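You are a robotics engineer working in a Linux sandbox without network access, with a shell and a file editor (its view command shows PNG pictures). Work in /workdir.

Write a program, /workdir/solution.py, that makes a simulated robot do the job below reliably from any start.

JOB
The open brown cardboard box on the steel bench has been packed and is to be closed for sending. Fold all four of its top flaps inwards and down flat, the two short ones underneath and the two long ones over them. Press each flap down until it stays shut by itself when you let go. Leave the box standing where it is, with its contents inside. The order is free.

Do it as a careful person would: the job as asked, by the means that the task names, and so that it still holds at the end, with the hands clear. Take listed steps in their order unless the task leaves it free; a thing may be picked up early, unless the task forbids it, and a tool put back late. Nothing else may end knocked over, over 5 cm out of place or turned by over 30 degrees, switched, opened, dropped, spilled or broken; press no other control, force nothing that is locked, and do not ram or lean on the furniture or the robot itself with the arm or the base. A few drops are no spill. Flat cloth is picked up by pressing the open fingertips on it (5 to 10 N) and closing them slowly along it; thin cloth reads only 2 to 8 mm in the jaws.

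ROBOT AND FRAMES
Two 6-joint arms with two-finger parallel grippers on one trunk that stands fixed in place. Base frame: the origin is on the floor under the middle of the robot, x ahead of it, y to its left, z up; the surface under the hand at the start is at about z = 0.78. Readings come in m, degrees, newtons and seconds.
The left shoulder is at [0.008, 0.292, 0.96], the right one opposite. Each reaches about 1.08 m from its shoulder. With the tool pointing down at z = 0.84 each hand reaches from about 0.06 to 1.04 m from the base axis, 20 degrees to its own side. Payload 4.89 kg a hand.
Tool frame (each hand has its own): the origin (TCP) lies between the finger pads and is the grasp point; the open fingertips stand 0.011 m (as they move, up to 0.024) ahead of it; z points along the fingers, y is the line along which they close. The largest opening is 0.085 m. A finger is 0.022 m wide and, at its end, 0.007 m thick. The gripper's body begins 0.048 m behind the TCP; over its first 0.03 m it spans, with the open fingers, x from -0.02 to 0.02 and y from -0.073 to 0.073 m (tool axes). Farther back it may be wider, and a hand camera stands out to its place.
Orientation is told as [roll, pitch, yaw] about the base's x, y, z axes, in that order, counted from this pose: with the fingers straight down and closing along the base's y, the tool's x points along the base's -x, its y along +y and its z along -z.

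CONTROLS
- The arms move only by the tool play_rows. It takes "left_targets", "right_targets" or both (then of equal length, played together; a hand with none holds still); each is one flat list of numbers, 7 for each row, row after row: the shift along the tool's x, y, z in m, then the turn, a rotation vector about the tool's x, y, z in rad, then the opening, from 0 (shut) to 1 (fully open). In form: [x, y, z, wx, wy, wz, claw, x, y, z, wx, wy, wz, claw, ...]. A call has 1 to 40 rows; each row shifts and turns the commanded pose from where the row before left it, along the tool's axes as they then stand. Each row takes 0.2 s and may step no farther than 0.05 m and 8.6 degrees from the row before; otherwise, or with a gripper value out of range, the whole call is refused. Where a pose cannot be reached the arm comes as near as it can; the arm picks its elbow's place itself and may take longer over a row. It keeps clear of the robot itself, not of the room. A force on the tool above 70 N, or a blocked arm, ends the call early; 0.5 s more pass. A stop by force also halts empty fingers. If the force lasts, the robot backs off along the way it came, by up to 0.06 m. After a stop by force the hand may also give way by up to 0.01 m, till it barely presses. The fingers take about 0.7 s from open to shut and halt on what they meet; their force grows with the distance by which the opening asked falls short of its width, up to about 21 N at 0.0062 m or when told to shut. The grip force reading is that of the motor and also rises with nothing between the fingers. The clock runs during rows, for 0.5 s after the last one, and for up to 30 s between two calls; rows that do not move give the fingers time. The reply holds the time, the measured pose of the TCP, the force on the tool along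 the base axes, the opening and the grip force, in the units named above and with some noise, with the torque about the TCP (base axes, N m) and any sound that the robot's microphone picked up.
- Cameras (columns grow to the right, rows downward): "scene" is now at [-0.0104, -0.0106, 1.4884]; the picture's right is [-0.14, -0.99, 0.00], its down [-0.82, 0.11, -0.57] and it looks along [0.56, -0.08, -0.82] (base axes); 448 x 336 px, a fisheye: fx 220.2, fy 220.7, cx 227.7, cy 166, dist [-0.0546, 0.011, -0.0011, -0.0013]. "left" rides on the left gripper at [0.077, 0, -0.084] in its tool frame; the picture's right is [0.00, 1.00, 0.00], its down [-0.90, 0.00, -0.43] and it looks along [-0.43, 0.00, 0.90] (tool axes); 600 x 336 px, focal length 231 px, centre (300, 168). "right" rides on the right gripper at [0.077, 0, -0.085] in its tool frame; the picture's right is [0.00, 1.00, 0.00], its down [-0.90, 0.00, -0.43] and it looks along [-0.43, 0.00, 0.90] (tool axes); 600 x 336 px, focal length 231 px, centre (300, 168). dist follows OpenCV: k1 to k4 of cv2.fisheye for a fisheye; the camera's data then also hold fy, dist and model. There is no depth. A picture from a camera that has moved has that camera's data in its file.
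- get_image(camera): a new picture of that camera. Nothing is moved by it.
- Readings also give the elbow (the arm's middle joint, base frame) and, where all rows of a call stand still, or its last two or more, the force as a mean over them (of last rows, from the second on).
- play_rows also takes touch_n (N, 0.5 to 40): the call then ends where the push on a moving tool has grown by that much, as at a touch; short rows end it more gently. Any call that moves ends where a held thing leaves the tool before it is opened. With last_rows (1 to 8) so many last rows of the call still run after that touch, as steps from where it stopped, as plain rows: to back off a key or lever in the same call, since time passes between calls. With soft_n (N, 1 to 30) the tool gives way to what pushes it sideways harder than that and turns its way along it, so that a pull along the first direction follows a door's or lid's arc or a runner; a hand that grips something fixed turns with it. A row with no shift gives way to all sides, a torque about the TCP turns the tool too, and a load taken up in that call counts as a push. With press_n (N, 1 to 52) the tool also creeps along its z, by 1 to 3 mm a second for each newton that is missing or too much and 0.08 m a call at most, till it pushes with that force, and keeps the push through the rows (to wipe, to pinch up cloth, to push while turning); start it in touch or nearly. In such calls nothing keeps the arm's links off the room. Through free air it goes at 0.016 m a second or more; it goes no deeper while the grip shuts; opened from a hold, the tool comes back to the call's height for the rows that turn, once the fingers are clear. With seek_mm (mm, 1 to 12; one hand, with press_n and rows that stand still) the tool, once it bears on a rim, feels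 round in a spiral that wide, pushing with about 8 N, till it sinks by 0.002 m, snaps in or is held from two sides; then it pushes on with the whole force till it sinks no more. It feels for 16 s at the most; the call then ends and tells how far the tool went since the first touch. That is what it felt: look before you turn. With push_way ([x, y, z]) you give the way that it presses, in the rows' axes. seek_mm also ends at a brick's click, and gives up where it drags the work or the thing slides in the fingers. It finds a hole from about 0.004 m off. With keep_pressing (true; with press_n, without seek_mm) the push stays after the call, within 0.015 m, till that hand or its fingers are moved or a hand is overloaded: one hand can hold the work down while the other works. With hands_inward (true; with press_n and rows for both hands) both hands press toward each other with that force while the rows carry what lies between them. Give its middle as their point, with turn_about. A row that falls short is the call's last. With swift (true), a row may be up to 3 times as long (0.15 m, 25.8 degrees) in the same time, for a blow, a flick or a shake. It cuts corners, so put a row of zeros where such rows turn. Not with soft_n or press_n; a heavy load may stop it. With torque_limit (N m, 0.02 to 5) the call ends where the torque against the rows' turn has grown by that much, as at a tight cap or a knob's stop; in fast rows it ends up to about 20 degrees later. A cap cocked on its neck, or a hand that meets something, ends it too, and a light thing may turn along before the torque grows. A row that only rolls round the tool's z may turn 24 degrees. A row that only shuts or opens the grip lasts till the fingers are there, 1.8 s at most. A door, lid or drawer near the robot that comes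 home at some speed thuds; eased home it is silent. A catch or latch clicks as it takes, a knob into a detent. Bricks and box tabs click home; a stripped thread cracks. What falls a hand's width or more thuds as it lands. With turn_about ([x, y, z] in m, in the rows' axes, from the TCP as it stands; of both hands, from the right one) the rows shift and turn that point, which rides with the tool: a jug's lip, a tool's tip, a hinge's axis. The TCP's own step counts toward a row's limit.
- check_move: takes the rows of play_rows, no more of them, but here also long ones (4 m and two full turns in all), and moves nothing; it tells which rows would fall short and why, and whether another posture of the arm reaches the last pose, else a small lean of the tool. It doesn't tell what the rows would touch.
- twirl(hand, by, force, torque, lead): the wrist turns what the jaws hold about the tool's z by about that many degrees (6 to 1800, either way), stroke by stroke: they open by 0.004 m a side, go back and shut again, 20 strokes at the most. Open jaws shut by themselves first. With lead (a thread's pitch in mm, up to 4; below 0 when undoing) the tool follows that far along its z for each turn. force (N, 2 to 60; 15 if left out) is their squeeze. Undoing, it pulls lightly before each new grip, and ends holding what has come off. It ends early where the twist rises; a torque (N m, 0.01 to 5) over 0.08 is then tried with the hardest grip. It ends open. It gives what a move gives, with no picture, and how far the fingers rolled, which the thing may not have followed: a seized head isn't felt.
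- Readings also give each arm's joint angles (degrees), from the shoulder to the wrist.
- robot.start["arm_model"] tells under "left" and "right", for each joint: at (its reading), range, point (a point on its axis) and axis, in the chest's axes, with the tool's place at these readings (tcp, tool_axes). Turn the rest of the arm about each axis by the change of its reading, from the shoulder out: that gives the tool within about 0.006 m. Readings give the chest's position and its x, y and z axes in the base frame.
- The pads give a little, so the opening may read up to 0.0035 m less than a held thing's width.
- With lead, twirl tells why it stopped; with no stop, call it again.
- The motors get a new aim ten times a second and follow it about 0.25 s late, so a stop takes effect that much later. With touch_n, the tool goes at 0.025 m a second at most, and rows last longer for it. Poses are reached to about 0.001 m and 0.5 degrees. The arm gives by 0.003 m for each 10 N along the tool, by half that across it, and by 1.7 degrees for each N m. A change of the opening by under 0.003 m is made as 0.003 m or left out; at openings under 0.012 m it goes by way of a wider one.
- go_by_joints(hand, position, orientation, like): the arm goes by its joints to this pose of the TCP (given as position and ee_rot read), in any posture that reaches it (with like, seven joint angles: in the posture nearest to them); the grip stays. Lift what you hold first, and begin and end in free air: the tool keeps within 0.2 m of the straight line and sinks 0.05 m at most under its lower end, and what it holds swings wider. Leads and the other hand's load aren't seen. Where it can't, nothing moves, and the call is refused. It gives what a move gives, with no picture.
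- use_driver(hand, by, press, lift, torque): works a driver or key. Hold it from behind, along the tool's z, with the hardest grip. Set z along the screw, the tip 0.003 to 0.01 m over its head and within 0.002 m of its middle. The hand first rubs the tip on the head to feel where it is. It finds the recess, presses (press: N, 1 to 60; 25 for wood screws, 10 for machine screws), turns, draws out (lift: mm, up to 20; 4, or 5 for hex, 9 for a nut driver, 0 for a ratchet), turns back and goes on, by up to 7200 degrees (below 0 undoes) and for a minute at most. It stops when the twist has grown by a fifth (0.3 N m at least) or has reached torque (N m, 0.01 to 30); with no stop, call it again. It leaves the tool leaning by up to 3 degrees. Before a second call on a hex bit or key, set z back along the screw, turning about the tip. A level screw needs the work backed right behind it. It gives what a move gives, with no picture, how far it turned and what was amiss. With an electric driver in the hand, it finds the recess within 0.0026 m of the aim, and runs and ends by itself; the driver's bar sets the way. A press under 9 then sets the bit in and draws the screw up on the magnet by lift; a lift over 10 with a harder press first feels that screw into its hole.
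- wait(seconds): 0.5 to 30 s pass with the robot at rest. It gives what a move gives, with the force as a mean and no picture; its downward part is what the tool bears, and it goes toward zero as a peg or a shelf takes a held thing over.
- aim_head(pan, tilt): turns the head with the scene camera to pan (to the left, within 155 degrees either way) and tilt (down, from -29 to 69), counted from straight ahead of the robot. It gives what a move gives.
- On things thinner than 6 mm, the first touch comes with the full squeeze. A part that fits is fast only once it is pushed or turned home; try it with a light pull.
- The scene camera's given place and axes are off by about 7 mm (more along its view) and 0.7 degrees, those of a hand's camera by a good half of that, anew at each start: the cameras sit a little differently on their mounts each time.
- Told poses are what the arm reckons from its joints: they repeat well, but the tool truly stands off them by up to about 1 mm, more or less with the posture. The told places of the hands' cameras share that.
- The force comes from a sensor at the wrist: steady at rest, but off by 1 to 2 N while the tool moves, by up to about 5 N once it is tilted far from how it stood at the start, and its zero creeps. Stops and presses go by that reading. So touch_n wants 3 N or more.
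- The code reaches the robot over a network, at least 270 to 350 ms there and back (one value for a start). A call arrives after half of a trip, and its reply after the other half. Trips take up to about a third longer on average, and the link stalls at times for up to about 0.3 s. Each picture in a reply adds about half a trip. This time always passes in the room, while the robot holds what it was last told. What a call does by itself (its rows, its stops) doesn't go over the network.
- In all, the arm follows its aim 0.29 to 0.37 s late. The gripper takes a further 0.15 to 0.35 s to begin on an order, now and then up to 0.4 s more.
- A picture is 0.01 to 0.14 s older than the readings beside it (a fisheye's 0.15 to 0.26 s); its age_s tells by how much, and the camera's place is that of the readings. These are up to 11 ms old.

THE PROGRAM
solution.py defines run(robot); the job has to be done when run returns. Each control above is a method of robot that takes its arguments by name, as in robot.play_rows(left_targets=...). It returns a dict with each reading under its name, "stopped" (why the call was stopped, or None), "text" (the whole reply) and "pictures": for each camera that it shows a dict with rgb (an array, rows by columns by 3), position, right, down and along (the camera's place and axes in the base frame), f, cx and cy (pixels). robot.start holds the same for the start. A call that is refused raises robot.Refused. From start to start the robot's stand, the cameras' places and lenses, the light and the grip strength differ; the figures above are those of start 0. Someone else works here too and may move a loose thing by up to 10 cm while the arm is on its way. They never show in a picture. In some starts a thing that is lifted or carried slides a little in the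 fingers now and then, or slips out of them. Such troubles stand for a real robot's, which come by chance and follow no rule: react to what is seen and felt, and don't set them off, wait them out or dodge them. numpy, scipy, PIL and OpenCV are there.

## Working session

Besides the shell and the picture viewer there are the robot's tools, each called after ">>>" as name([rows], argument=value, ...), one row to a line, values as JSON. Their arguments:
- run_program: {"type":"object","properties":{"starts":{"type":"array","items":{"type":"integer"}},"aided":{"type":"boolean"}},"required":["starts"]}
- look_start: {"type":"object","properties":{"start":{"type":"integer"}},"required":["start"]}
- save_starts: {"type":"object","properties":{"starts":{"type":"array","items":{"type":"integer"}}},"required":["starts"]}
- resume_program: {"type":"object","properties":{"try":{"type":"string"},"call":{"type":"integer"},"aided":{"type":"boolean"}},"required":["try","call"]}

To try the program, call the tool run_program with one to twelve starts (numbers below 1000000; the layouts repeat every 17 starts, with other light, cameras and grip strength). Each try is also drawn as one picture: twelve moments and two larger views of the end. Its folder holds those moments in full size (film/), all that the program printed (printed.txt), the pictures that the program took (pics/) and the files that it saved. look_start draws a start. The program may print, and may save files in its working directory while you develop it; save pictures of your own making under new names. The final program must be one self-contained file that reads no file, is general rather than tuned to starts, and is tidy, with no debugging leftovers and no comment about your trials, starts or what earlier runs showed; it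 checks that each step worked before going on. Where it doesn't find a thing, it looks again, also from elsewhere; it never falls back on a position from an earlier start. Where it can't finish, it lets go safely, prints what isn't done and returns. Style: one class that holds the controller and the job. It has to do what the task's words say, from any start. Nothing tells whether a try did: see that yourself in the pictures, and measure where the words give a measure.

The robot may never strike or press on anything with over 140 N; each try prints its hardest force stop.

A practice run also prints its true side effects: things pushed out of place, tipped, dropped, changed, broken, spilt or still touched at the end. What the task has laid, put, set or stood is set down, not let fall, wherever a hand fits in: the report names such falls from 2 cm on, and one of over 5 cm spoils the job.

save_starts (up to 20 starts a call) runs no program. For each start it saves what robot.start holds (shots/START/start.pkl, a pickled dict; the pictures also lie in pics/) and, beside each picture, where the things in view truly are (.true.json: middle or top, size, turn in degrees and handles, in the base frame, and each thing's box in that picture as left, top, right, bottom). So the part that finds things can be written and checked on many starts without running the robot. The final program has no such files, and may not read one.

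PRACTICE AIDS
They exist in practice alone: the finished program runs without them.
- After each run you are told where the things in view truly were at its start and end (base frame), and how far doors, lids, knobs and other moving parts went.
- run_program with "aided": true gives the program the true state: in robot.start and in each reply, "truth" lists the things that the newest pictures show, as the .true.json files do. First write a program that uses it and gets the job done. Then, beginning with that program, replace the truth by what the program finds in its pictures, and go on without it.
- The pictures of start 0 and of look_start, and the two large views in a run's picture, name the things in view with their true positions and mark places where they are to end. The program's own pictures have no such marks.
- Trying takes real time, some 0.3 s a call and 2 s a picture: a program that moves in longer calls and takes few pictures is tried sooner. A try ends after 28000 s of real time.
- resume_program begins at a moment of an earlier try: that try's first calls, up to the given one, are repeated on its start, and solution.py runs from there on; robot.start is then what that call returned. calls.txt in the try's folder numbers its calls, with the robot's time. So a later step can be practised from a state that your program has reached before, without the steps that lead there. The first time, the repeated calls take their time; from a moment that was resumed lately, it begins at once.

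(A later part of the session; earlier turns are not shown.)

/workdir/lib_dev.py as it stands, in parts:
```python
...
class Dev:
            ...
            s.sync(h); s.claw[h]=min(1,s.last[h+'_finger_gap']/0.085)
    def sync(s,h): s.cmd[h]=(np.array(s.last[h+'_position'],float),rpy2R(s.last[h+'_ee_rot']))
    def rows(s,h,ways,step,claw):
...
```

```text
truly, at the end (base frame, m): cardboard box left flap middle [0.308, 0.0, 1.033], turned to -90.0 degrees (shut -90.0, open 60.0); cardboard box back flap middle [0.426, 0.069, 1.04], turned to -90.0 degrees (shut -90.0, open 60.0); cardboard box front flap middle [0.426, -0.069, 1.04], turned to -90.0 degrees (shut -90.0, open 60.0)
truly, parts that move: cardboard box left flap turns from -90 (shut) to 60 (open) degrees: 7.1 at the start, -90 to 7.1 on the way, -90 at the end; cardboard box right flap turns from -90 (shut) to 60 (open) degrees: 5.5 at the start, -90 to 5.5 on the way, -90 at the end; cardboard box back flap turns from -90 (shut) to 60 (open) degrees: 5.3 at the start, -90 to 5.4 on the way, -90 at the end; cardboard box front flap turns from -90 (shut) to 60 (open) degrees: 5 at the start, -90 to 5.1 on the way, -90 at the end
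open t 5.2 {'left ': 7.1, 'right': 5.5, 'back ': 5.3, 'front': 5.0} [0.426 0.    1.04 ] [-1.0, 0.0, -0.02]
right flap above t 10.5 {'left ': 7.1, 'right': 5.5, 'back ': 5.3, 'front': 5.0} [0.426 0.    1.04 ] [-1.0, 0.0, -0.02]
right flap beside t 14.2 {'left ': 7.1, 'right': 5.5, 'back ': 5.3, 'front': 5.0} [0.426 0.    1.04 ] [-1.0, 0.0, -0.02]
[0.5192, 0.0008, 1.0879] [1.3, 0.6, 0.5] []
touch [0.5157, 0.001, 1.0632] piv [6.130e-01 1.000e-03 1.039e+00] [0.7, 0.9, 1.4] ['heard: thud'] True
rest [0.5157, 0.001, 1.0632] [0.3, 0.6, 0.9] [] False
right flap done t 30.1 {'left ': 7.1, 'right': -90.0, 'back ': 5.4, 'front': 5.1} [0.426 0.    1.04 ] [-1.0, 0.0, -0.02]
left flap above t 35.4 {'left ': 7.1, 'right': -90.0, 'back ': 5.4, 'front': 5.1} [0.426 0.    1.04 ] [-1.0, 0.0, -0.02]
left flap beside t 39.1 {'left ': 7.1, 'right': -90.0, 'back ': 5.4, 'front': 5.1} [0.426 0.    1.04 ] [-1.0, 0.0, -0.02]
[0.3365, 0.0001, 1.0733] [-0.1, -0.4, 0.4] []
touch [0.3383, 0.0002, 1.0592] piv [ 2.390e-01 -1.000e-03  1.031e+00] [-0.3, 0.0, 1.3] [] True
rest [0.3383, 0.0002, 1.0592] [-0.1, -0.1, 1.1] [] False
left flap done t 54.4 {'left ': -90.0, 'right': -90.0, 'back ': 5.4, 'front': 5.1} [0.426 0.    1.04 ] [-1.0, 0.0, -0.02]
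back flap above t 58.5 {'left ': -90.0, 'right': -90.0, 'back ': 5.4, 'front': 5.1} [0.426 0.    1.04 ] [-1.0, 0.0, -0.02]
back flap beside t 62.1 {'left ': -90.0, 'right': -90.0, 'back ': 5.4, 'front': 5.1} [0.426 0.    1.04 ] [-1.0, 0.0, -0.02]
[0.4225, 0.0417, 1.0908] [0.4, 1.0, 0.1] []
touch [0.4225, 0.0376, 1.0658] piv [0.425 0.137 1.04 ] [0.6, 0.8, 1.1] ['heard: thud'] True
rest [0.4225, 0.0377, 1.0659] [0.7, 0.3, 0.9] [] False
back flap done t 77.6 {'left ': -90.0, 'right': -90.0, 'back ': -90.0, 'front': 5.1} [0.426 0.    1.04 ] [-1.0, 0.0, -0.02]
front flap above t 81.7 {'left ': -90.0, 'right': -90.0, 'back ': -90.0, 'front': 5.1} [0.426 0.    1.04 ] [-1.0, 0.0, -0.02]
front flap beside t 85.4 {'left ': -90.0, 'right': -90.0, 'back ': -90.0, 'front': 5.1} [0.426 0.    1.04 ] [-1.0, 0.0, -0.02]
[0.4265, -0.0413, 1.0897] [-0.3, 0.2, 0.3] []
touch [0.4269, -0.0377, 1.0659] piv [ 0.426 -0.137  1.04 ] [-0.4, -0.2, 1.3] [] True
rest [0.4269, -0.0377, 1.0659] [-0.2, -0.2, 0.8] [] False
front flap done t 100.9 {'left ': -90.0, 'right': -90.0, 'back ': -90.0, 'front': -90.0} [0.426 0.    1.04 ] [-1.0, 0.0, -0.02]

start 11: the program ran to its end; ended at 107 s after 65 calls; force stops 0; side effects: none; picture: runs/006_start11/film.png
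truly, at the start (base frame, m): cardboard box left flap middle [0.279, -0.001, 1.099], turned to 7.1 degrees (shut -90.0, open 60.0); cardboard box right flap middle [0.668, 0.001, 1.107], turned to 5.5 degrees (shut -90.0, open 60.0); cardboard box back flap middle [0.474, 0.143, 1.108], turned to 5.3 degrees (shut -90.0, open 60.0); cardboard box front flap middle [0.475, -0.143, 1.108], turned to 5.0 degrees (shut -90.0, open 60.0); cardboard box middle [0.478, 0.0, 0.921], turned 0.0 degrees
truly, at the end (base frame, m): cardboard box left flap middle [0.357, 0.0, 1.033], turned to -90.0 degrees (shut -90.0, open 60.0); cardboard box back flap middle [0.476, 0.069, 1.04], turned to -90.0 degrees (shut -90.0, open 60.0); cardboard box front flap middle [0.476, -0.069, 1.04], turned to -90.0 degrees (shut -90.0, open 60.0)
truly, parts that move: cardboard box left flap turns from -90 (shut) to 60 (open) degrees: 7.1 at the start, -90 to 7.1 on the way, -90 at the end; cardboard box right flap turns from -90 (shut) to 60 (open) degrees: 5.5 at the start, -90 to 5.5 on the way, -90 at the end; cardboard box back flap turns from -90 (shut) to 60 (open) degrees: 5.3 at the start, -90 to 5.4 on the way, -90 at the end; cardboard box front flap turns from -90 (shut) to 60 (open) degrees: 5 at the start, -90 to 5.1 on the way, -90 at the end
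open t 5.2 {'left ': 7.1, 'right': 5.5, 'back ': 5.3, 'front': 5.0} [0.476 0.    1.04 ] [-1.0, 0.0, -0.02]
right flap above t 10.8 {'left ': 7.1, 'right': 5.5, 'back ': 5.3, 'front': 5.0} [0.476 0.    1.04 ] [-1.0, 0.0, -0.02]
right flap beside t 14.8 {'left ': 7.1, 'right': 5.5, 'back ': 5.3, 'front': 5.0} [0.476 0.    1.04 ] [-1.0, 0.0, -0.02]
[0.569, 0.001, 1.0879] [-0.3, -0.3, 0.1] []
touch [0.5652, 0.0014, 1.0627] piv [6.630e-01 1.000e-03 1.039e+00] [-0.7, 0.2, 1.2] ['heard: thud'] True
rest [0.5652, 0.0014, 1.0628] [-1.1, 0.1, 1.0] [] False
right flap done t 31.4 {'left ': 7.1, 'right': -90.0, 'back ': 5.4, 'front': 5.1} [0.476 0.    1.04 ] [-1.0, 0.0, -0.02]
left flap above t 37.0 {'left ': 7.1, 'right': -90.0, 'back ': 5.4, 'front': 5.1} [0.476 0.    1.04 ] [-1.0, 0.0, -0.02]
left flap beside t 40.9 {'left ': 7.1, 'right': -90.0, 'back ': 5.4, 'front': 5.1} [0.476 0.    1.04 ] [-1.0, 0.0, -0.02]
[0.3846, -0.0013, 1.0721] [0.0, -0.6, 0.2] []
touch [0.3858, -0.0012, 1.0593] piv [ 2.890e-01 -1.000e-03  1.031e+00] [0.2, 0.0, 1.0] ['heard: thud'] True
rest [0.3858, -0.0012, 1.0593] [0.2, 0.0, 0.5] [] False
left flap done t 56.5 {'left ': -90.0, 'right': -90.0, 'back ': 5.4, 'front': 5.1} [0.476 0.    1.04 ] [-1.0, 0.0, -0.02]
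back flap above t 60.9 {'left ': -90.0, 'right': -90.0, 'back ': 5.4, 'front': 5.1} [0.476 0.    1.04 ] [-1.0, 0.0, -0.02]
back flap beside t 64.8 {'left ': -90.0, 'right': -90.0, 'back ': 5.4, 'front': 5.1} [0.476 0.    1.04 ] [-1.0, 0.0, -0.02]
[0.4748, 0.0428, 1.0901] [0.0, 0.1, -0.2] []
touch [0.4748, 0.0385, 1.0655] piv [0.475 0.137 1.04 ] [-0.3, 0.3, 0.4] [] True
rest [0.4748, 0.0385, 1.0655] [-0.1, 0.1, 0.2] [] False
back flap done t 80.5 {'left ': -90.0, 'right': -90.0, 'back ': -90.0, 'front': 5.1} [0.476 0.    1.04 ] [-1.0, 0.0, -0.02]
front flap above t 84.9 {'left ': -90.0, 'right': -90.0, 'back ': -90.0, 'front': 5.1} [0.476 0.    1.04 ] [-1.0, 0.0, -0.02]
front flap beside t 88.8 {'left ': -90.0, 'right': -90.0, 'back ': -90.0, 'front': 5.1} [0.476 0.    1.04 ] [-1.0, 0.0, -0.02]
[0.4756, -0.0428, 1.0878] [-0.1, 0.0, 0.5] []
touch [0.4756, -0.039, 1.0657] piv [ 0.476 -0.137  1.04 ] [-0.2, 0.0, 1.2] [] True
rest [0.4756, -0.039, 1.0658] [-0.1, 0.0, 0.1] [] False
front flap done t 104.8 {'left ': -90.0, 'right': -90.0, 'back ': -90.0, 'front': -90.0} [0.476 0.    1.04 ] [-1.0, 0.0, -0.02]

start 12: the program ran to its end; ended at 108 s after 65 calls; force stops 0; side effects: none; picture: runs/006_start12/film.png
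truly, at the start (base frame, m): cardboard box left flap middle [0.279, 0.049, 1.099], turned to 7.1 degrees (shut -90.0, open 60.0); cardboard box right flap middle [0.668, 0.051, 1.107], turned to 5.5 degrees (shut -90.0, open 60.0); cardboard box back flap middle [0.474, 0.193, 1.108], turned to 5.3 degrees (shut -90.0, open 60.0); cardboard box front flap middle [0.475, -0.093, 1.108], turned to 5.0 degrees (shut -90.0, open 60.0); cardboard box middle [0.478, 0.05, 0.921], turned 0.0 degrees
truly, at the end (base frame, m): cardboard box left flap middle [0.358, 0.05, 1.033], turned to -90.0 degrees (shut -90.0, open 60.0); cardboard box back flap middle [0.476, 0.119, 1.04], turned to -90.0 degrees (shut -90.0, open 60.0); cardboard box front flap middle [0.476, -0.019, 1.04], turned to -90.0 degrees (shut -90.0, open 60.0)
truly, parts that move: cardboard box left flap turns from -90 (shut) to 60 (open) degrees: 7.1 at the start, -90 to 7.1 on the way, -90 at the end; cardboard box right flap turns from -90 (shut) to 60 (open) degrees: 5.5 at the start, -90 to 5.5 on the way, -90 at the end; cardboard box back flap turns from -90 (shut) to 60 (open) degrees: 5.3 at the start, -90 to 5.4 on the way, -90 at the end; cardboard box front flap turns from -90 (shut) to 60 (open) degrees: 5 at the start, -90 to 5.1 on the way, -90 at the end
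open t 5.4 {'left ': 7.1, 'right': 5.5, 'back ': 5.3, 'front': 5.0} [0.476 0.05  1.04 ] [-1.0, 0.0, -0.02]
right flap above t 10.9 {'left ': 7.1, 'right': 5.5, 'back ': 5.3, 'front': 5.0} [0.476 0.05  1.04 ] [-1.0, 0.0, -0.02]
right flap beside t 15.0 {'left ': 7.1, 'right': 5.5, 'back ': 5.3, 'front': 5.0} [0.476 0.05  1.04 ] [-1.0, 0.0, -0.02]
[0.5691, 0.0512, 1.0882] [-0.2, 0.3, -0.7] []
touch [0.5653, 0.0511, 1.0622] piv [0.663 0.051 1.039] [-0.3, -0.3, 1.5] ['heard: thud'] True
rest [0.5654, 0.0511, 1.0622] [-0.4, -0.1, 0.7] [] False
right flap done t 31.8 {'left ': 7.1, 'right': -90.0, 'back ': 5.4, 'front': 5.1} [0.476 0.05  1.04 ] [-1.0, 0.0, -0.02]
left flap above t 37.4 {'left ': 7.1, 'right': -90.0, 'back ': 5.4, 'front': 5.1} [0.476 0.05  1.04 ] [-1.0, 0.0, -0.02]
left flap beside t 41.3 {'left ': 7.1, 'right': -90.0, 'back ': 5.4, 'front': 5.1} [0.476 0.05  1.04 ] [-1.0, 0.0, -0.02]
[0.3857, 0.0491, 1.0737] [-0.1, 0.0, 0.1] []
touch [0.3878, 0.0491, 1.0589] piv [0.289 0.049 1.031] [-0.3, 0.1, 1.1] [] True
rest [0.3878, 0.0491, 1.0589] [-0.1, 0.0, 0.7] [] False
left flap done t 57.1 {'left ': -90.0, 'right': -90.0, 'back ': 5.4, 'front': 5.1} [0.476 0.05  1.04 ] [-1.0, 0.0, -0.02]
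back flap above t 61.5 {'left ': -90.0, 'right': -90.0, 'back ': 5.4, 'front': 5.1} [0.476 0.05  1.04 ] [-1.0, 0.0, -0.02]
back flap beside t 65.5 {'left ': -90.0, 'right': -90.0, 'back ': 5.4, 'front': 5.1} [0.476 0.05  1.04 ] [-1.0, 0.0, -0.02]
[0.4735, 0.0931, 1.0896] [-0.3, 0.0, -0.2] []
touch [0.4738, 0.089, 1.0651] piv [0.475 0.187 1.04 ] [-0.2, 0.4, 0.9] ['heard: thud'] True
rest [0.4738, 0.089, 1.0652] [0.0, 0.1, 0.1] [] False
back flap done t 81.7 {'left ': -90.0, 'right': -90.0, 'back ': -90.0, 'front': 5.1} [0.476 0.05  1.04 ] [-1.0, 0.0, -0.02]
front flap above t 86.0 {'left ': -90.0, 'right': -90.0, 'back ': -90.0, 'front': 5.1} [0.476 0.05  1.04 ] [-1.0, 0.0, -0.02]
front flap beside t 90.0 {'left ': -90.0, 'right': -90.0, 'back ': -90.0, 'front': 5.1} [0.476 0.05  1.04 ] [-1.0, 0.0, -0.02]
[0.4773, 0.0076, 1.0882] [0.3, 0.0, -0.2] []
touch [0.4777, 0.0115, 1.0654] piv [ 0.476 -0.087  1.04 ] [0.3, 0.5, 1.2] ['heard: thud'] True
rest [0.4777, 0.0115, 1.0654] [0.3, 0.0, 1.0] [] False
front flap done t 106.0 {'left ': -90.0, 'right': -90.0, 'back ': -90.0, 'front': -90.0} [0.476 0.05  1.04 ] [-1.0, 0.0, -0.02]
```

```bash
cd /workdir; cat > colour.py <<'E'
import pickle,glob,numpy as np,cv2
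from scipy.spatial.transform import Rotation as Rot
def project(c,P):
    q=(P-c['position'])@np.array([c['right'],c['down'],c['along']]).T
    if c.get('model')=='fisheye':
        r=np.hypot(q[...,0],q[...,1]); t=np.arctan2(r,q[...,2]); k=c['dist']
        s=t*(1+k[0]*t**2+k[1]*t**4+k[2]*t**6+k[3]*t**8)/r
    else: s=1/q[...,2]
    return np.stack([c['cx']+c['f']*s*q[...,0],c['cy']+c.get('fy',c['f'])*s*q[...,1]],-1)
def truthmask(e,cam):
    T=e['truth']; c=(np.array(T['back flap']['pivot'])+T['front flap']['pivot'])/2
    g=np.mgrid[-1:1:60j,-1:1:60j,-1:0:40j].reshape(3,-1).T*[0.185,0.135,0.22]+c
    uv=project(e['pics'][cam],g).round().astype(int); h,w=e['pics'][cam]['rgb'].shape[:2]
    m=np.zeros((h,w),np.uint8); cv2.fillConvexPoly(m,cv2.convexHull(uv),1); return cv2.erode(m,np.ones((9,9)))>0
if __name__=='__main__':
  for f in sorted(glob.glob('runs/00[56]*/log.pkl')):
    log=pickle.load(open(f,'rb')); s=f.split('/')[1][4:].ljust(8)
    for cam in ('scene','left','right'):
        px=np.vstack([cv2.GaussianBlur(log[i]['pics'][cam]['rgb'].astype(np.float32),(0,0),0.8)[truthmask(log[i],cam)] for i in (0,6,12)])
        hsv=cv2.cvtColor(px[None]/255,cv2.COLOR_RGB2HSV)[0]
        p=np.percentile(hsv,[1,50,99],axis=0)
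        s+=' | H %2.0f %2.0f %2.0f S %.2f %.2f %.2f V %.2f %.2f %.2f'%tuple(p.T.ravel())
    print(s)
E
python3 colour.py
```

```text
start2   | H 27 33 35 S 0.28 0.41 0.62 V 0.12 0.33 0.73 | H 29 31 33 S 0.33 0.39 0.42 V 0.41 0.53 0.87 | H 28 31 34 S 0.35 0.41 0.45 V 0.28 0.44 0.78
start0   | H 25 32 33 S 0.32 0.40 0.61 V 0.09 0.26 0.67 | H 31 36 38 S 0.28 0.34 0.47 V 0.26 0.31 0.83 | H 31 35 39 S 0.28 0.35 0.38 V 0.26 0.41 0.73
start1   | H 26 34 38 S 0.27 0.36 0.64 V 0.10 0.40 0.84 | H 35 37 40 S 0.27 0.33 0.37 V 0.33 0.41 0.75 | H 30 32 34 S 0.35 0.42 0.45 V 0.33 0.51 0.91
start10  | H 25 37 44 S 0.26 0.40 0.74 V 0.04 0.30 0.72 | H 32 34 37 S 0.37 0.43 0.56 V 0.19 0.34 0.66 | H 31 34 37 S 0.37 0.43 0.46 V 0.24 0.37 0.66
start11  | H 22 32 35 S 0.14 0.27 0.41 V 0.14 0.44 0.89 | H 28 30 33 S 0.25 0.30 0.36 V 0.34 0.43 0.74 | H 28 31 34 S 0.24 0.31 0.37 V 0.26 0.41 0.75
start12  | H 20 36 57 S 0.09 0.27 0.75 V 0.04 0.30 0.66 | H 30 32 35 S 0.26 0.32 0.36 V 0.33 0.43 0.69 | H 28 32 35 S 0.29 0.35 0.38 V 0.34 0.52 0.81
start3   | H 27 34 36 S 0.28 0.36 0.51 V 0.15 0.42 0.88 | H 31 34 36 S 0.31 0.36 0.40 V 0.45 0.56 0.89 | H 28 32 35 S 0.34 0.41 0.46 V 0.25 0.40 0.84
start4   | H 33 39 41 S 0.28 0.37 0.55 V 0.13 0.40 0.79 | H 30 32 35 S 0.39 0.44 0.47 V 0.46 0.58 0.90 | H 32 35 38 S 0.35 0.41 0.45 V 0.28 0.43 0.74
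start5   | H 26 36 43 S 0.23 0.37 0.66 V 0.08 0.31 0.84 | H 30 33 34 S 0.39 0.44 0.58 V 0.27 0.37 0.86 | H 32 35 39 S 0.29 0.36 0.39 V 0.35 0.56 0.88
start6   | H 26 34 38 S 0.22 0.35 0.64 V 0.09 0.38 0.93 | H 29 31 37 S 0.32 0.38 0.42 V 0.43 0.52 0.94 | H 32 35 40 S 0.30 0.38 0.40 V 0.35 0.58 0.91
start7   | H 23 32 35 S 0.22 0.32 0.57 V 0.09 0.38 0.80 | H 31 33 36 S 0.27 0.33 0.35 V 0.42 0.56 0.85 | H 32 35 38 S 0.25 0.32 0.36 V 0.28 0.46 0.89
start8   | H 23 31 228 S 0.10 0.34 0.57 V 0.13 0.36 0.88 | H 31 33 36 S 0.30 0.35 0.38 V 0.38 0.51 0.76 | H 28 31 34 S 0.31 0.39 0.42 V 0.24 0.38 0.76
start9   | H 29 37 41 S 0.16 0.30 0.49 V 0.13 0.37 0.86 | H 32 35 38 S 0.28 0.33 0.39 V 0.43 0.53 0.93 | H 30 34 37 S 0.33 0.40 0.44 V 0.33 0.51 0.85
```

```bash
cd /workdir; cat > masktest.py <<'E'
import pickle,glob,numpy as np,cv2,sys
def card_mask(rgb):
    img=cv2.GaussianBlur(rgb.astype(np.float32)/255,(0,0),0.8)
    hue,sat,val=cv2.split(cv2.cvtColor(img,cv2.COLOR_RGB2HSV))
    def blob(m):
        m=cv2.morphologyEx(m.astype(np.uint8),cv2.MORPH_OPEN,np.ones((3,3)))
        n,lab,st,_=cv2.connectedComponentsWithStats(m)
        return lab==1+np.argmax(st[1:,4]) if n>1 else m>0
    rough=blob((hue>20)&(hue<48)&(sat>0.18)&(sat<0.65)&(val>0.12))
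    h,s=np.median(hue[rough]),np.median(sat[rough])
    m=(abs(hue-h)<11)&(sat>0.4*s)&(sat<s+0.22)&(val>0.05)
    return blob(m)
if __name__=='__main__':
    rows=[]
    for st,i in [(12,0),(8,6),(11,9),(10,12),(9,1)]:
        e=pickle.load(open(f'runs/006_start{st}/log.pkl','rb'))[i]; r=[]
        for cam in ('scene','left','right'):
            im=e['pics'][cam]['rgb'].copy(); m=card_mask(im)
            cs,_=cv2.findContours(m.astype(np.uint8),cv2.RETR_LIST,cv2.CHAIN_APPROX_NONE)
            cv2.drawContours(im,cs,-1,(0,255,0),1); r.append(im[:,:,::-1])
        rows.append(np.hstack(r))
    cv2.imwrite('v1.png',np.vstack(rows))
E
python3 masktest.py
```

```text
(no output)
```

View /workdir/v1.png

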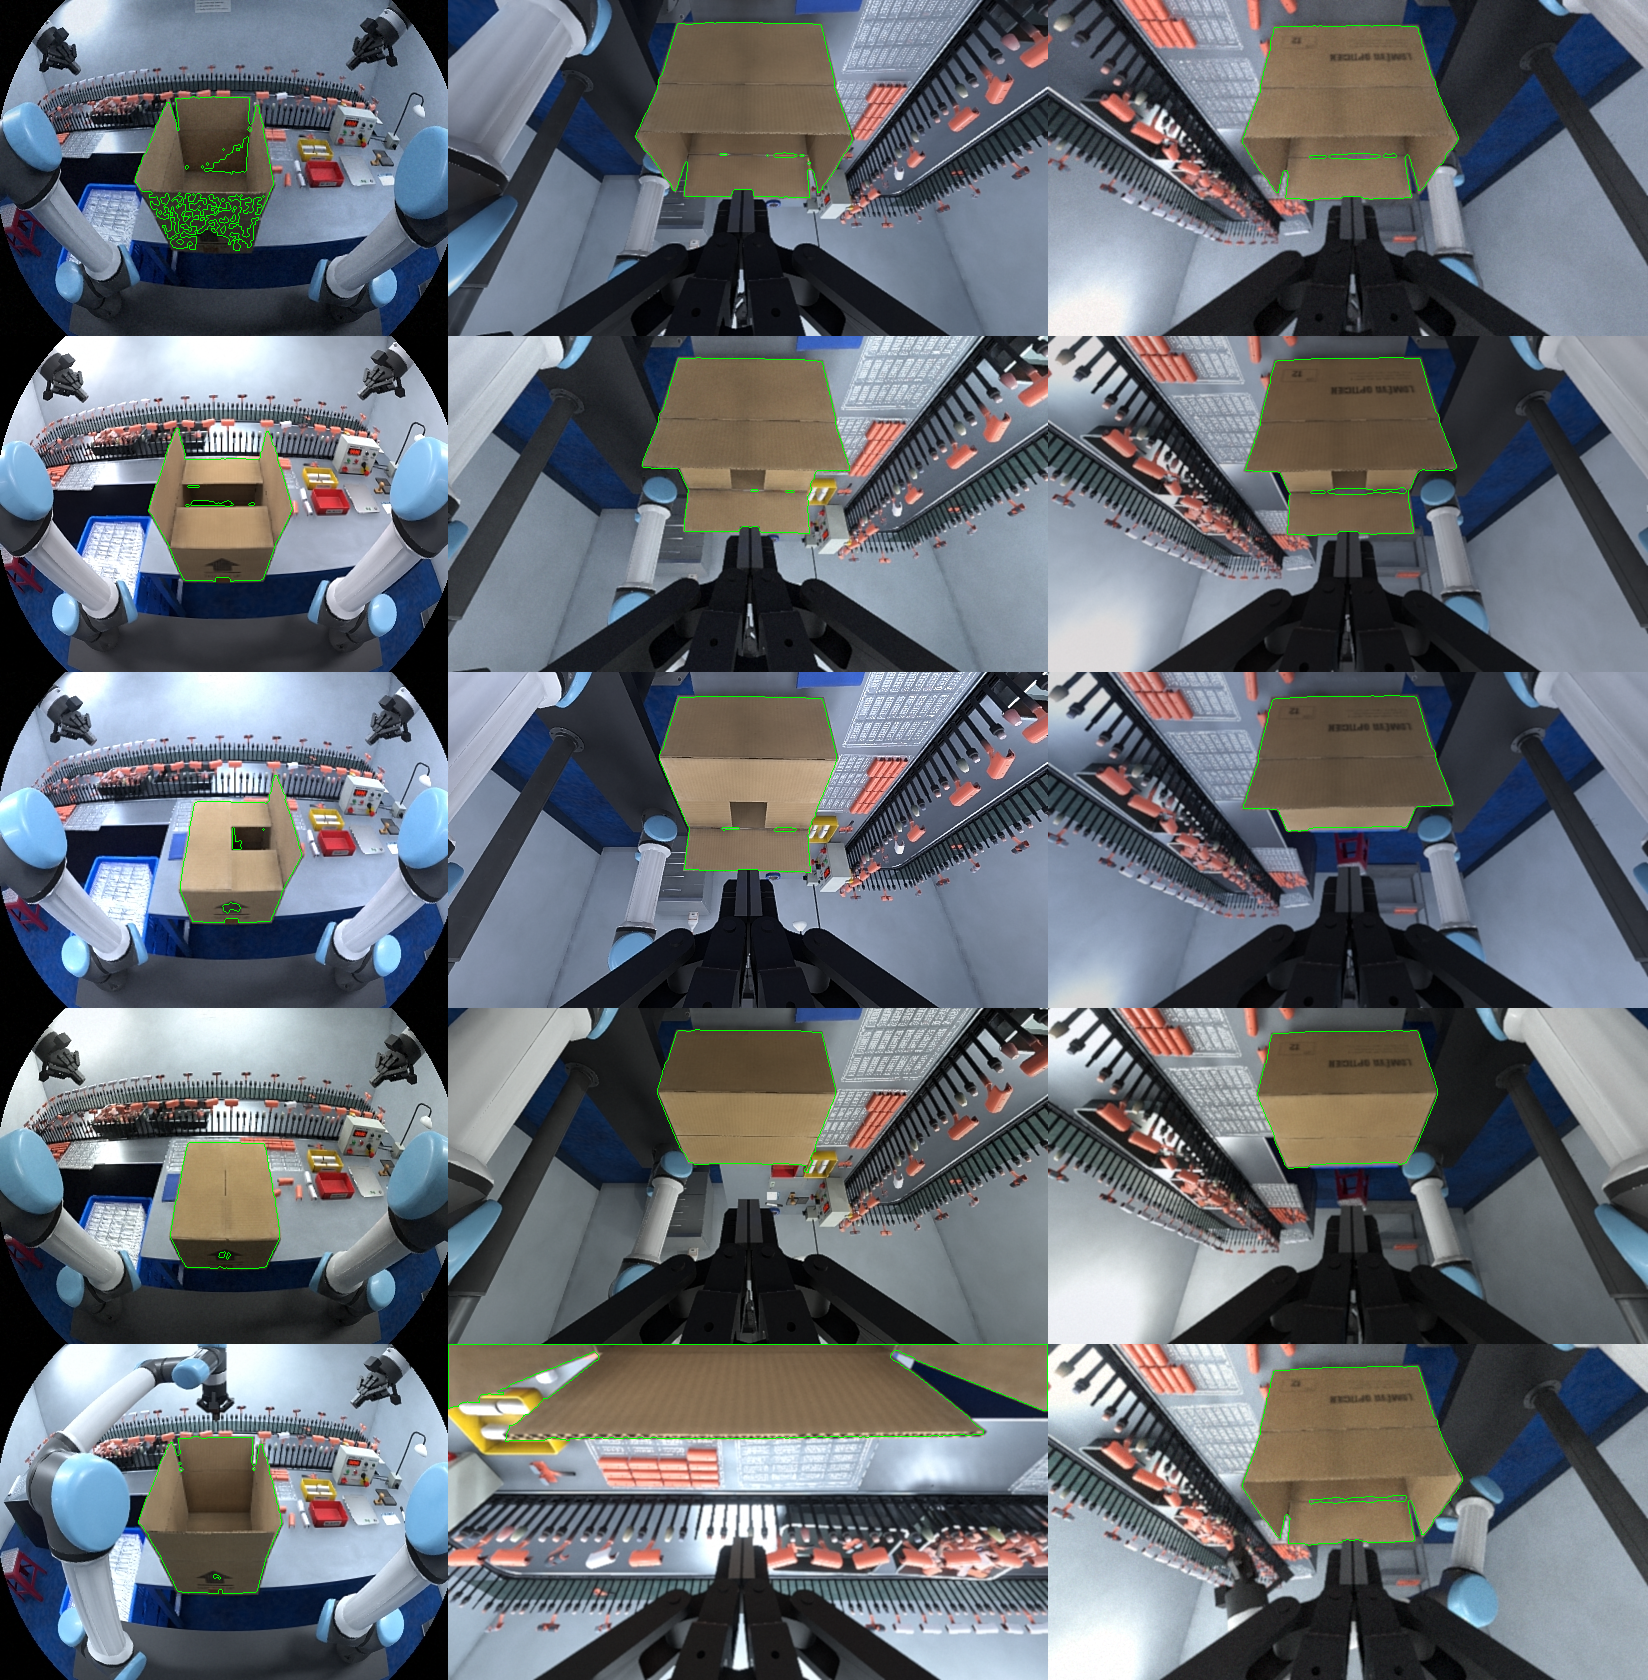

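```bash
cd /workdir; cat > percep.py <<'E'
import cv2
import numpy as np
from scipy.ndimage import map_coordinates
from scipy.optimize import least_squares
from scipy.spatial.transform import Rotation

HANDS = ("left", "right")
CAMERAS = ("scene", "left", "right")
TOOL_DOWN = np.diag([-1.0, 1.0, -1.0])
UP = np.array([0.0, 0.0, 1.0])
FINGERTIP = 0.024
SHUT = -90.0
CENTRE, TURN, SIZE, FLAP, ANGLES, SHIFTS = slice(0, 3), slice(3, 6), slice(6, 9), 9, slice(10, 14), slice(14, 20)
UNITS = np.array([0.01] * 3 + [2.0] * 3 + [0.01] * 4 + [5.0] * 4 + [2.0] * 6)

class P:
    def tool_pose(self, hand):
        turn = Rotation.from_euler("xyz", self.state[hand + "_ee_rot"], degrees=True)
        return np.array(self.state[hand + "_position"]), turn.as_matrix() @ TOOL_DOWN

    @staticmethod
    def largest_patch(mask):
        mask = cv2.morphologyEx(mask.astype(np.uint8), cv2.MORPH_OPEN, np.ones((3, 3)))
        mask = cv2.morphologyEx(mask, cv2.MORPH_CLOSE, np.ones((4 + 1, 4 + 1)))
        outlines, _ = cv2.findContours(mask, cv2.RETR_EXTERNAL, cv2.CHAIN_APPROX_SIMPLE)
        patch = np.zeros_like(mask)
        if outlines:
            cv2.drawContours(patch, [max(outlines, key=cv2.contourArea)], 0, 1, cv2.FILLED)
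        return patch > 0

    def cardboard(self, rgb):
        image = cv2.GaussianBlur(rgb.astype(np.float32), (0, 0), 0.9)
        top, low = image.max(2), image.min(2)
        grey = (top > 60) & (top < 240) & (low > 0.75 * top) & (image[..., 0] < 1.12 * image[..., 2])
        if grey.sum() > 2000:
            cast = np.median(image[grey] / image[grey][:, 1:2], axis=0)
            image = image / cast
        red, green, blue = np.moveaxis(image, 2, 0)
        warmth = red - blue
        depth = warmth / np.maximum(red, 1)
        hue = (green - blue) / np.maximum(warmth, 1)
        rough = self.largest_patch((hue > 0.35) & (hue < 0.8) & (depth > 0.2) & (depth < 0.68) & (red > 25))
        if not rough.any():
            return rough
        typical_hue, typical_depth = np.median(hue[rough]), np.median(depth[rough])
        same_hue = abs(hue - typical_hue) * warmth < 0.16 * warmth + 1.5
        same_depth = (depth > 0.4 * typical_depth) & (warmth < (typical_depth + 0.2) * red + 4)
        return self.largest_patch(same_hue & same_depth & (warmth > 3))

    def make_view(self, camera, picture):
        rgb, f = picture["rgb"], picture["f"]
        layers = np.dstack([self.cardboard(rgb), np.ones(rgb.shape[:2]), rgb[..., :2].mean(2)]).astype(np.float32)
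        lens = np.array([[f, 0, picture["cx"]], [0, picture.get("fy", f), picture["cy"]], [0, 0, 1]])
        if picture.get("model") == "fisheye":
            flat = np.array([[f, 0, 320], [0, f, 240], [0, 0, 1]])
            maps = cv2.fisheye.initUndistortRectifyMap(lens, np.array(picture["dist"]), np.eye(3), flat, (640, 480), cv2.CV_32FC1)
            layers, lens = cv2.remap(layers, *maps, cv2.INTER_LINEAR), flat
        card, hidden = layers[..., 0] > 0.5, layers[..., 1] < 0.99
        view = {"index": CAMERAS.index(camera), "f": f, "eye": np.array(picture["position"]),
                "matrix": lens @ np.array([picture["right"], picture["down"], picture["along"]])}
        rows, columns = np.indices(card.shape)
        rays = np.dstack([columns, rows, np.ones_like(rows)]) @ np.linalg.inv(view["matrix"]).T
        rays /= np.linalg.norm(rays, axis=2, keepdims=True)
        hidden[[0, -1]] = hidden[:, [0, -1]] = True
        for hand in HANDS:
            tcp, axes = self.tool_pose(hand)
            if hand == camera:
                tip_row = self.project(view, tcp + FINGERTIP * axes[:, 2])[1]
                hidden[int(tip_row) - 10:] = True
                continue
            wrist, elbow = tcp - 0.24 * axes[:, 2], np.array(self.state[hand + "_elbow"])
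            for ball in np.vstack([np.linspace(tcp - 0.05 * axes[:, 2], wrist, 4), np.linspace(wrist, elbow, 6)]):
                way = ball - view["eye"]
                hidden |= rays @ way > np.sqrt(max(way @ way - 0.11 ** 2, 0))
        hidden &= ~card
        outline = np.argwhere(card & ~cv2.erode(card.astype(np.uint8), np.ones((3, 3))).astype(bool))[:, ::-1]
        shade = cv2.GaussianBlur(np.log(layers[..., 2] + 15), (0, 0), 1.0)
        view.update(
            area=int(card.sum()), middle=rays[card].sum(0) / max(card.sum(), 1), hidden=hidden,
            outline=outline[::4].astype(float),
            outside=cv2.distanceTransform((~(card | hidden)).astype(np.uint8), cv2.DIST_L2, 5),
            slope=np.dstack(np.gradient(shade)[::-1]), card=card, grey=layers[...,2])
        return view

    @staticmethod
    def project(view, points, box=None):
        seen = (points - view["eye"]) @ view["matrix"].T
        pixels = seen[..., :2] / np.maximum(seen[..., 2:], 0.02)
        return pixels if box is None else pixels + box[SHIFTS].reshape(3, 2)[view["index"]]

    @staticmethod
    def hinges(box):
        axes = Rotation.from_euler("xyz", box[TURN], degrees=True).as_matrix().T
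        out = np.array([axes[0], axes[1], -axes[0], -axes[1]])
        half = np.tile(box[SIZE][:2], 2)[:, None] / 2
        return box[CENTRE] + out * half, out, np.roll(out * half, -1, axis=0), axes[2]

    def panels(self, box):
        middle, out, side, up = self.hinges(box)
        angles = np.radians(box[ANGLES])[:, None]
        reach = np.vstack([box[FLAP] * (np.cos(angles) * up + np.sin(angles) * out), np.tile(-box[SIZE][2] * up, (4, 1))])
        a, b = np.tile(middle - side, (2, 1)), np.tile(middle + side, (2, 1))
        return np.vstack([np.stack([a, a + reach, b + reach, b], axis=1), a[None, :4]])

    def outline_errors(self, view, box, panels):
        corners = self.project(view, panels, box)
        sides = np.roll(corners, -1, axis=1) - corners
        normals = sides[..., ::-1] * [1, -1] / (np.linalg.norm(sides, axis=2, keepdims=True) + 1e-9)
        normals *= np.sign((normals * (corners - corners.mean(1, keepdims=True))).sum((1, 2)))[:, None, None]
        beyond = view["outline"] @ normals.reshape(-1, 2).T - (normals * corners).sum(2).ravel()
        uncovered = np.maximum(beyond.reshape(-1, len(panels), 4).max(2).min(1), 0)
        samples = corners[:8, :3, None] + sides[:8, :3, None] * np.linspace(0, 1, 14)[:, None]
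        overhang = map_coordinates(view["outside"], samples.reshape(-1, 2).T[::-1], order=1, mode="nearest")
        return np.concatenate([uncovered, overhang])

    def misfit(self, views, box):
        panels = self.panels(box)
        errors = np.concatenate([self.outline_errors(view, box, panels) for view in views])
        return errors / (1 + errors ** 2) ** 0.25

    def refine(self, views, guess, spread, steps=25):
        def residuals(change):
            box = guess + change * UNITS
            half_width = (box[FLAP] - box[SIZE][:2].min() / 2) / 0.005
            beyond_shut = np.minimum(box[ANGLES] - SHUT, 0)
            return np.concatenate([self.misfit(views, box), change * UNITS / spread, beyond_shut, [half_width]])
        def jacobian(change):
            base = residuals(change)
            return np.array([(residuals(change + step) - base) / 0.05 for step in 0.05 * np.eye(len(change))]).T
        fit = least_squares(residuals, np.zeros(len(guess)), jacobian, max_nfev=steps, ftol=1e-3)
        return fit.cost, guess + fit.x * UNITS

    def edge_support(self, view, box, flap):
        panels = self.panels(box)
        corners = panels[flap]
        points = corners[:3, None] + np.diff(corners, axis=0)[:, None] * np.linspace(0.04, 0.96, 24)[:, None]
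        others = np.delete(panels[:8], flap, axis=0)
        frames = np.stack([others[:, 1] - others[:, 0], others[:, 3] - others[:, 0]], axis=2)
        normals = np.cross(frames[..., 0], frames[..., 1])
        normals /= np.linalg.norm(normals, axis=1, keepdims=True)
        to_local = np.linalg.inv(np.concatenate([frames, normals[..., None]], axis=2))
        eye = np.einsum("pij,pj->pi", to_local, view["eye"] - others[:, 0])
        local = np.einsum("pij,abpj->abpi", to_local, points[:, :, None] - others[:, 0])
        behind = local[..., 2] * np.sign(eye[:, 2]) < -0.006
        share = eye[:, 2] / np.where(behind, eye[:, 2] - local[..., 2], 1)
        crossing = eye[:, :2] + share[..., None] * (local[..., :2] - eye[:, :2])
        covered = (behind & (abs(crossing - 0.5) < 0.51).all(-1)).any(-1)
        pixels = self.project(view, points, box)
        run = pixels[:, -1] - pixels[:, 0]
        length = np.linalg.norm(run, axis=1, keepdims=True)
        across = (run[:, ::-1] * [1, -1] / (length + 1e-9))[:, None]
        def sample(image, at): return map_coordinates(image, [at[..., 1], at[..., 0]], order=1, mode="nearest")
        strength = np.max([abs(sum(sample(view["slope"][..., i], pixels + offset * across) * across[..., i] for i in (0, 1)))*(1-0.15*abs(offset))
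                           for offset in (-1, 0, 1)], axis=0)
        visible = ~covered & (sample(view["hidden"].view(np.uint8), pixels) == 0)
        return (visible * (strength / (strength + 0.03) - 0.4) * length / 24).sum()

    def flap_scores(self, views, box, flap, angles):
        out=[]
        for angle in angles:
            trial = box.copy(); trial[ANGLES][flap] = angle
            out.append((sum(self.edge_support(view, trial, flap) for view in views), (self.misfit(views, trial) ** 2).sum()))
        return np.array(out)

    def first_guesses(self, views):
        ways = [view["middle"] / np.linalg.norm(view["middle"]) for view in views]
        across = [np.eye(3) - np.outer(way, way) for way in ways]
        middle = np.linalg.solve(sum(across), sum(m @ view["eye"] for m, view in zip(across, views)))
        side = 0.7 * np.mean([np.sqrt(view["area"]) / view["f"] * np.linalg.norm(middle - view["eye"]) for view in views])
        return [np.r_[middle + 0.15 * side * UP, 0, 0, yaw, side, side, 0.8 * side, side / 2, [5.0] * 4, [0.0] * 6] for yaw in (-30, 0, 30)]
E
cat > ptest.py <<'E'
import pickle,glob,time,sys
from percep import *
np.set_printoptions(precision=3,suppress=True,linewidth=200)
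def views_of(p,e,cams=CAMERAS):
    p.state=e['read']; return [p.make_view(c,e['pics'][c]) for c in cams]
def draw(p,views,box):
    out=[]
    for v in views:
        im=cv2.cvtColor(np.clip(v['grey']*1.2,0,255).astype(np.uint8),cv2.COLOR_GRAY2BGR); im[v['hidden'],0]=150
        im=cv2.resize(im,None,fx=1,fy=1)
        for q in p.project(v,p.panels(box),box): cv2.polylines(im,[(q*16).astype(np.int32)],True,(0,255,255),1,cv2.LINE_AA,4)
        for u in v['outline'].astype(int): im[u[1],u[0]]=(0,0,255)
        out.append(im[70:406,100:548] if im.shape[0]==480 else im[:,50:550])
    return np.hstack(out)
def true_of(e):
    T=e['truth']; c=(np.array(T['back flap']['pivot'])+T['front flap']['pivot'])/2
    d=np.array(T['back flap']['pivot'])-T['front flap']['pivot']
    return c,np.degrees(np.arctan2(-d[0],d[1])),np.array([T[k]['now'] for k in('right flap','back flap','left flap','front flap')])
if __name__=='__main__':
  p=P(); ims=[]
  for f in sorted(glob.glob('runs/00[56]*/log.pkl')):
    e=pickle.load(open(f,'rb'))[0]; t=time.time(); V=views_of(p,e); t1=time.time()
    spread=np.array([1,1,1,0.5,0.5,90,1,1,1,1]+[30]*4+[0.5]*6)
    G=p.first_guesses(V)
    R=[p.refine(V,g,spread) for g in G]; cost,b=min(R,key=lambda r:r[0])
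    c,yaw,a=true_of(e)
    print(f[5:16],[int(r[0]) for r in R],'dc',(b[:3]-c)*1000//1,'turn',b[3:6].round(1),'size',b[6:10],'a',b[10:14].round(),'sh',b[14:].round(1),'%.1f %.1f'%(t1-t,time.time()-t1))
    ims.append(draw(p,V,b))
  cv2.imwrite('v1.png',np.vstack([ims[i] for i in (0,5,11)]))
E
python3 ptest.py
```

```text
005_start2/ [1691, 467, 1920] dc [ 5. -1. 13.] turn [ 0.1 -1.6  0.7] size [0.367 0.276 0.347 0.127] a [5. 6. 8. 5.] sh [-0.9 -4.  -4.5 -1.6  0.9 -1. ] 0.2 1.0
006_start0/ [1202, 423, 190] dc [ 1.  2. 18.] turn [ 0.1 -1.8  0.8] size [0.374 0.272 0.252 0.127] a [4. 8. 4. 7.] sh [-3.2 -0.7 -2.8  0.4 -0.5 -1.1] 0.2 1.1
006_start1/ [2166, 473, 2116] dc [ 7. -1.  6.] turn [ 0.  -1.6  0.5] size [0.367 0.276 0.344 0.137] a [4. 2. 8. 2.] sh [ 1.6 -2.9 -1.9 -0.7  3.5 -0.5] 0.2 0.7
006_start10 [2085, 544, 2291] dc [ 5.  0. 11.] turn [ 0.  -1.7  0.4] size [0.367 0.282 0.337 0.133] a [ 4.  3.  6. -1.] sh [-1.8 -4.  -4.  -1.6  3.3 -0.9] 0.2 0.7
006_start11 [2042, 417, 219] dc [ 2. -1.  9.] turn [-0.3 -1.3  2.8] size [0.374 0.271 0.248 0.131] a [4. 5. 7. 7.] sh [ 1.7  0.8 -1.5  0.5  0.6  0.5] 0.2 1.2
006_start12 [220, 407, 182] dc [1. 3. 6.] turn [ 0.2 -1.2  1.1] size [0.372 0.269 0.246 0.131] a [4. 5. 6. 6.] sh [-1.3  0.7 -1.4 -0.2  0.3  0.7] 0.2 1.3
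006_start3/ [697, 401, 321] dc [ 3.  6. 12.] turn [ 0.1 -1.2  4.2] size [0.369 0.276 0.26  0.129] a [4. 5. 8. 6.] sh [ 0.9 -0.5  0.5  0.4  3.3 -0.9] 0.2 1.1
006_start4/ [1690, 331, 1950] dc [2. 2. 7.] turn [-0.  -1.4  0.3] size [0.357 0.296 0.32  0.141] a [ 4.  2.  6. -1.] sh [-2.8 -2.4 -1.9 -0.4  2.3 -0.7] 0.2 1.0
006_start5/ [2094, 473, 515] dc [ 4.  3. 10.] turn [ 0.  -1.3  0.4] size [0.373 0.275 0.346 0.129] a [4. 5. 8. 4.] sh [ 0.9 -3.6 -2.2 -0.2  2.6 -1.4] 0.2 0.8
006_start6/ [217, 210, 228] dc [ 4. -1.  4.] turn [ 0.3 -1.1 -0. ] size [0.373 0.269 0.237 0.138] a [3. 6. 7. 4.] sh [-1.7 -1.  -2.3 -1.4  1.2  1.3] 0.2 1.0
006_start7/ [1948, 360, 2108] dc [6. 0. 7.] turn [ 0.2 -1.5 -0.1] size [0.368 0.287 0.336 0.135] a [4. 4. 6. 3.] sh [-2.4 -2.6 -2.7 -0.1  1.9 -1.8] 0.2 0.9
006_start8/ [1790, 278, 2086] dc [ 4. -2. 13.] turn [ 0.1 -1.5 -0.6] size [0.367 0.276 0.241 0.13 ] a [4. 9. 7. 3.] sh [-5.4 -3.5 -2.4 -0.9  2.1 -2. ] 0.2 0.8
006_start9/ [1608, 394, 199] dc [ 1. -3. 17.] turn [ 0.2 -1.5  1.9] size [0.372 0.272 0.255 0.123] a [4. 7. 7. 7.] sh [ 1.7 -1.1 -1.6 -1.8  1.7  0.5] 0.2 1.0
```

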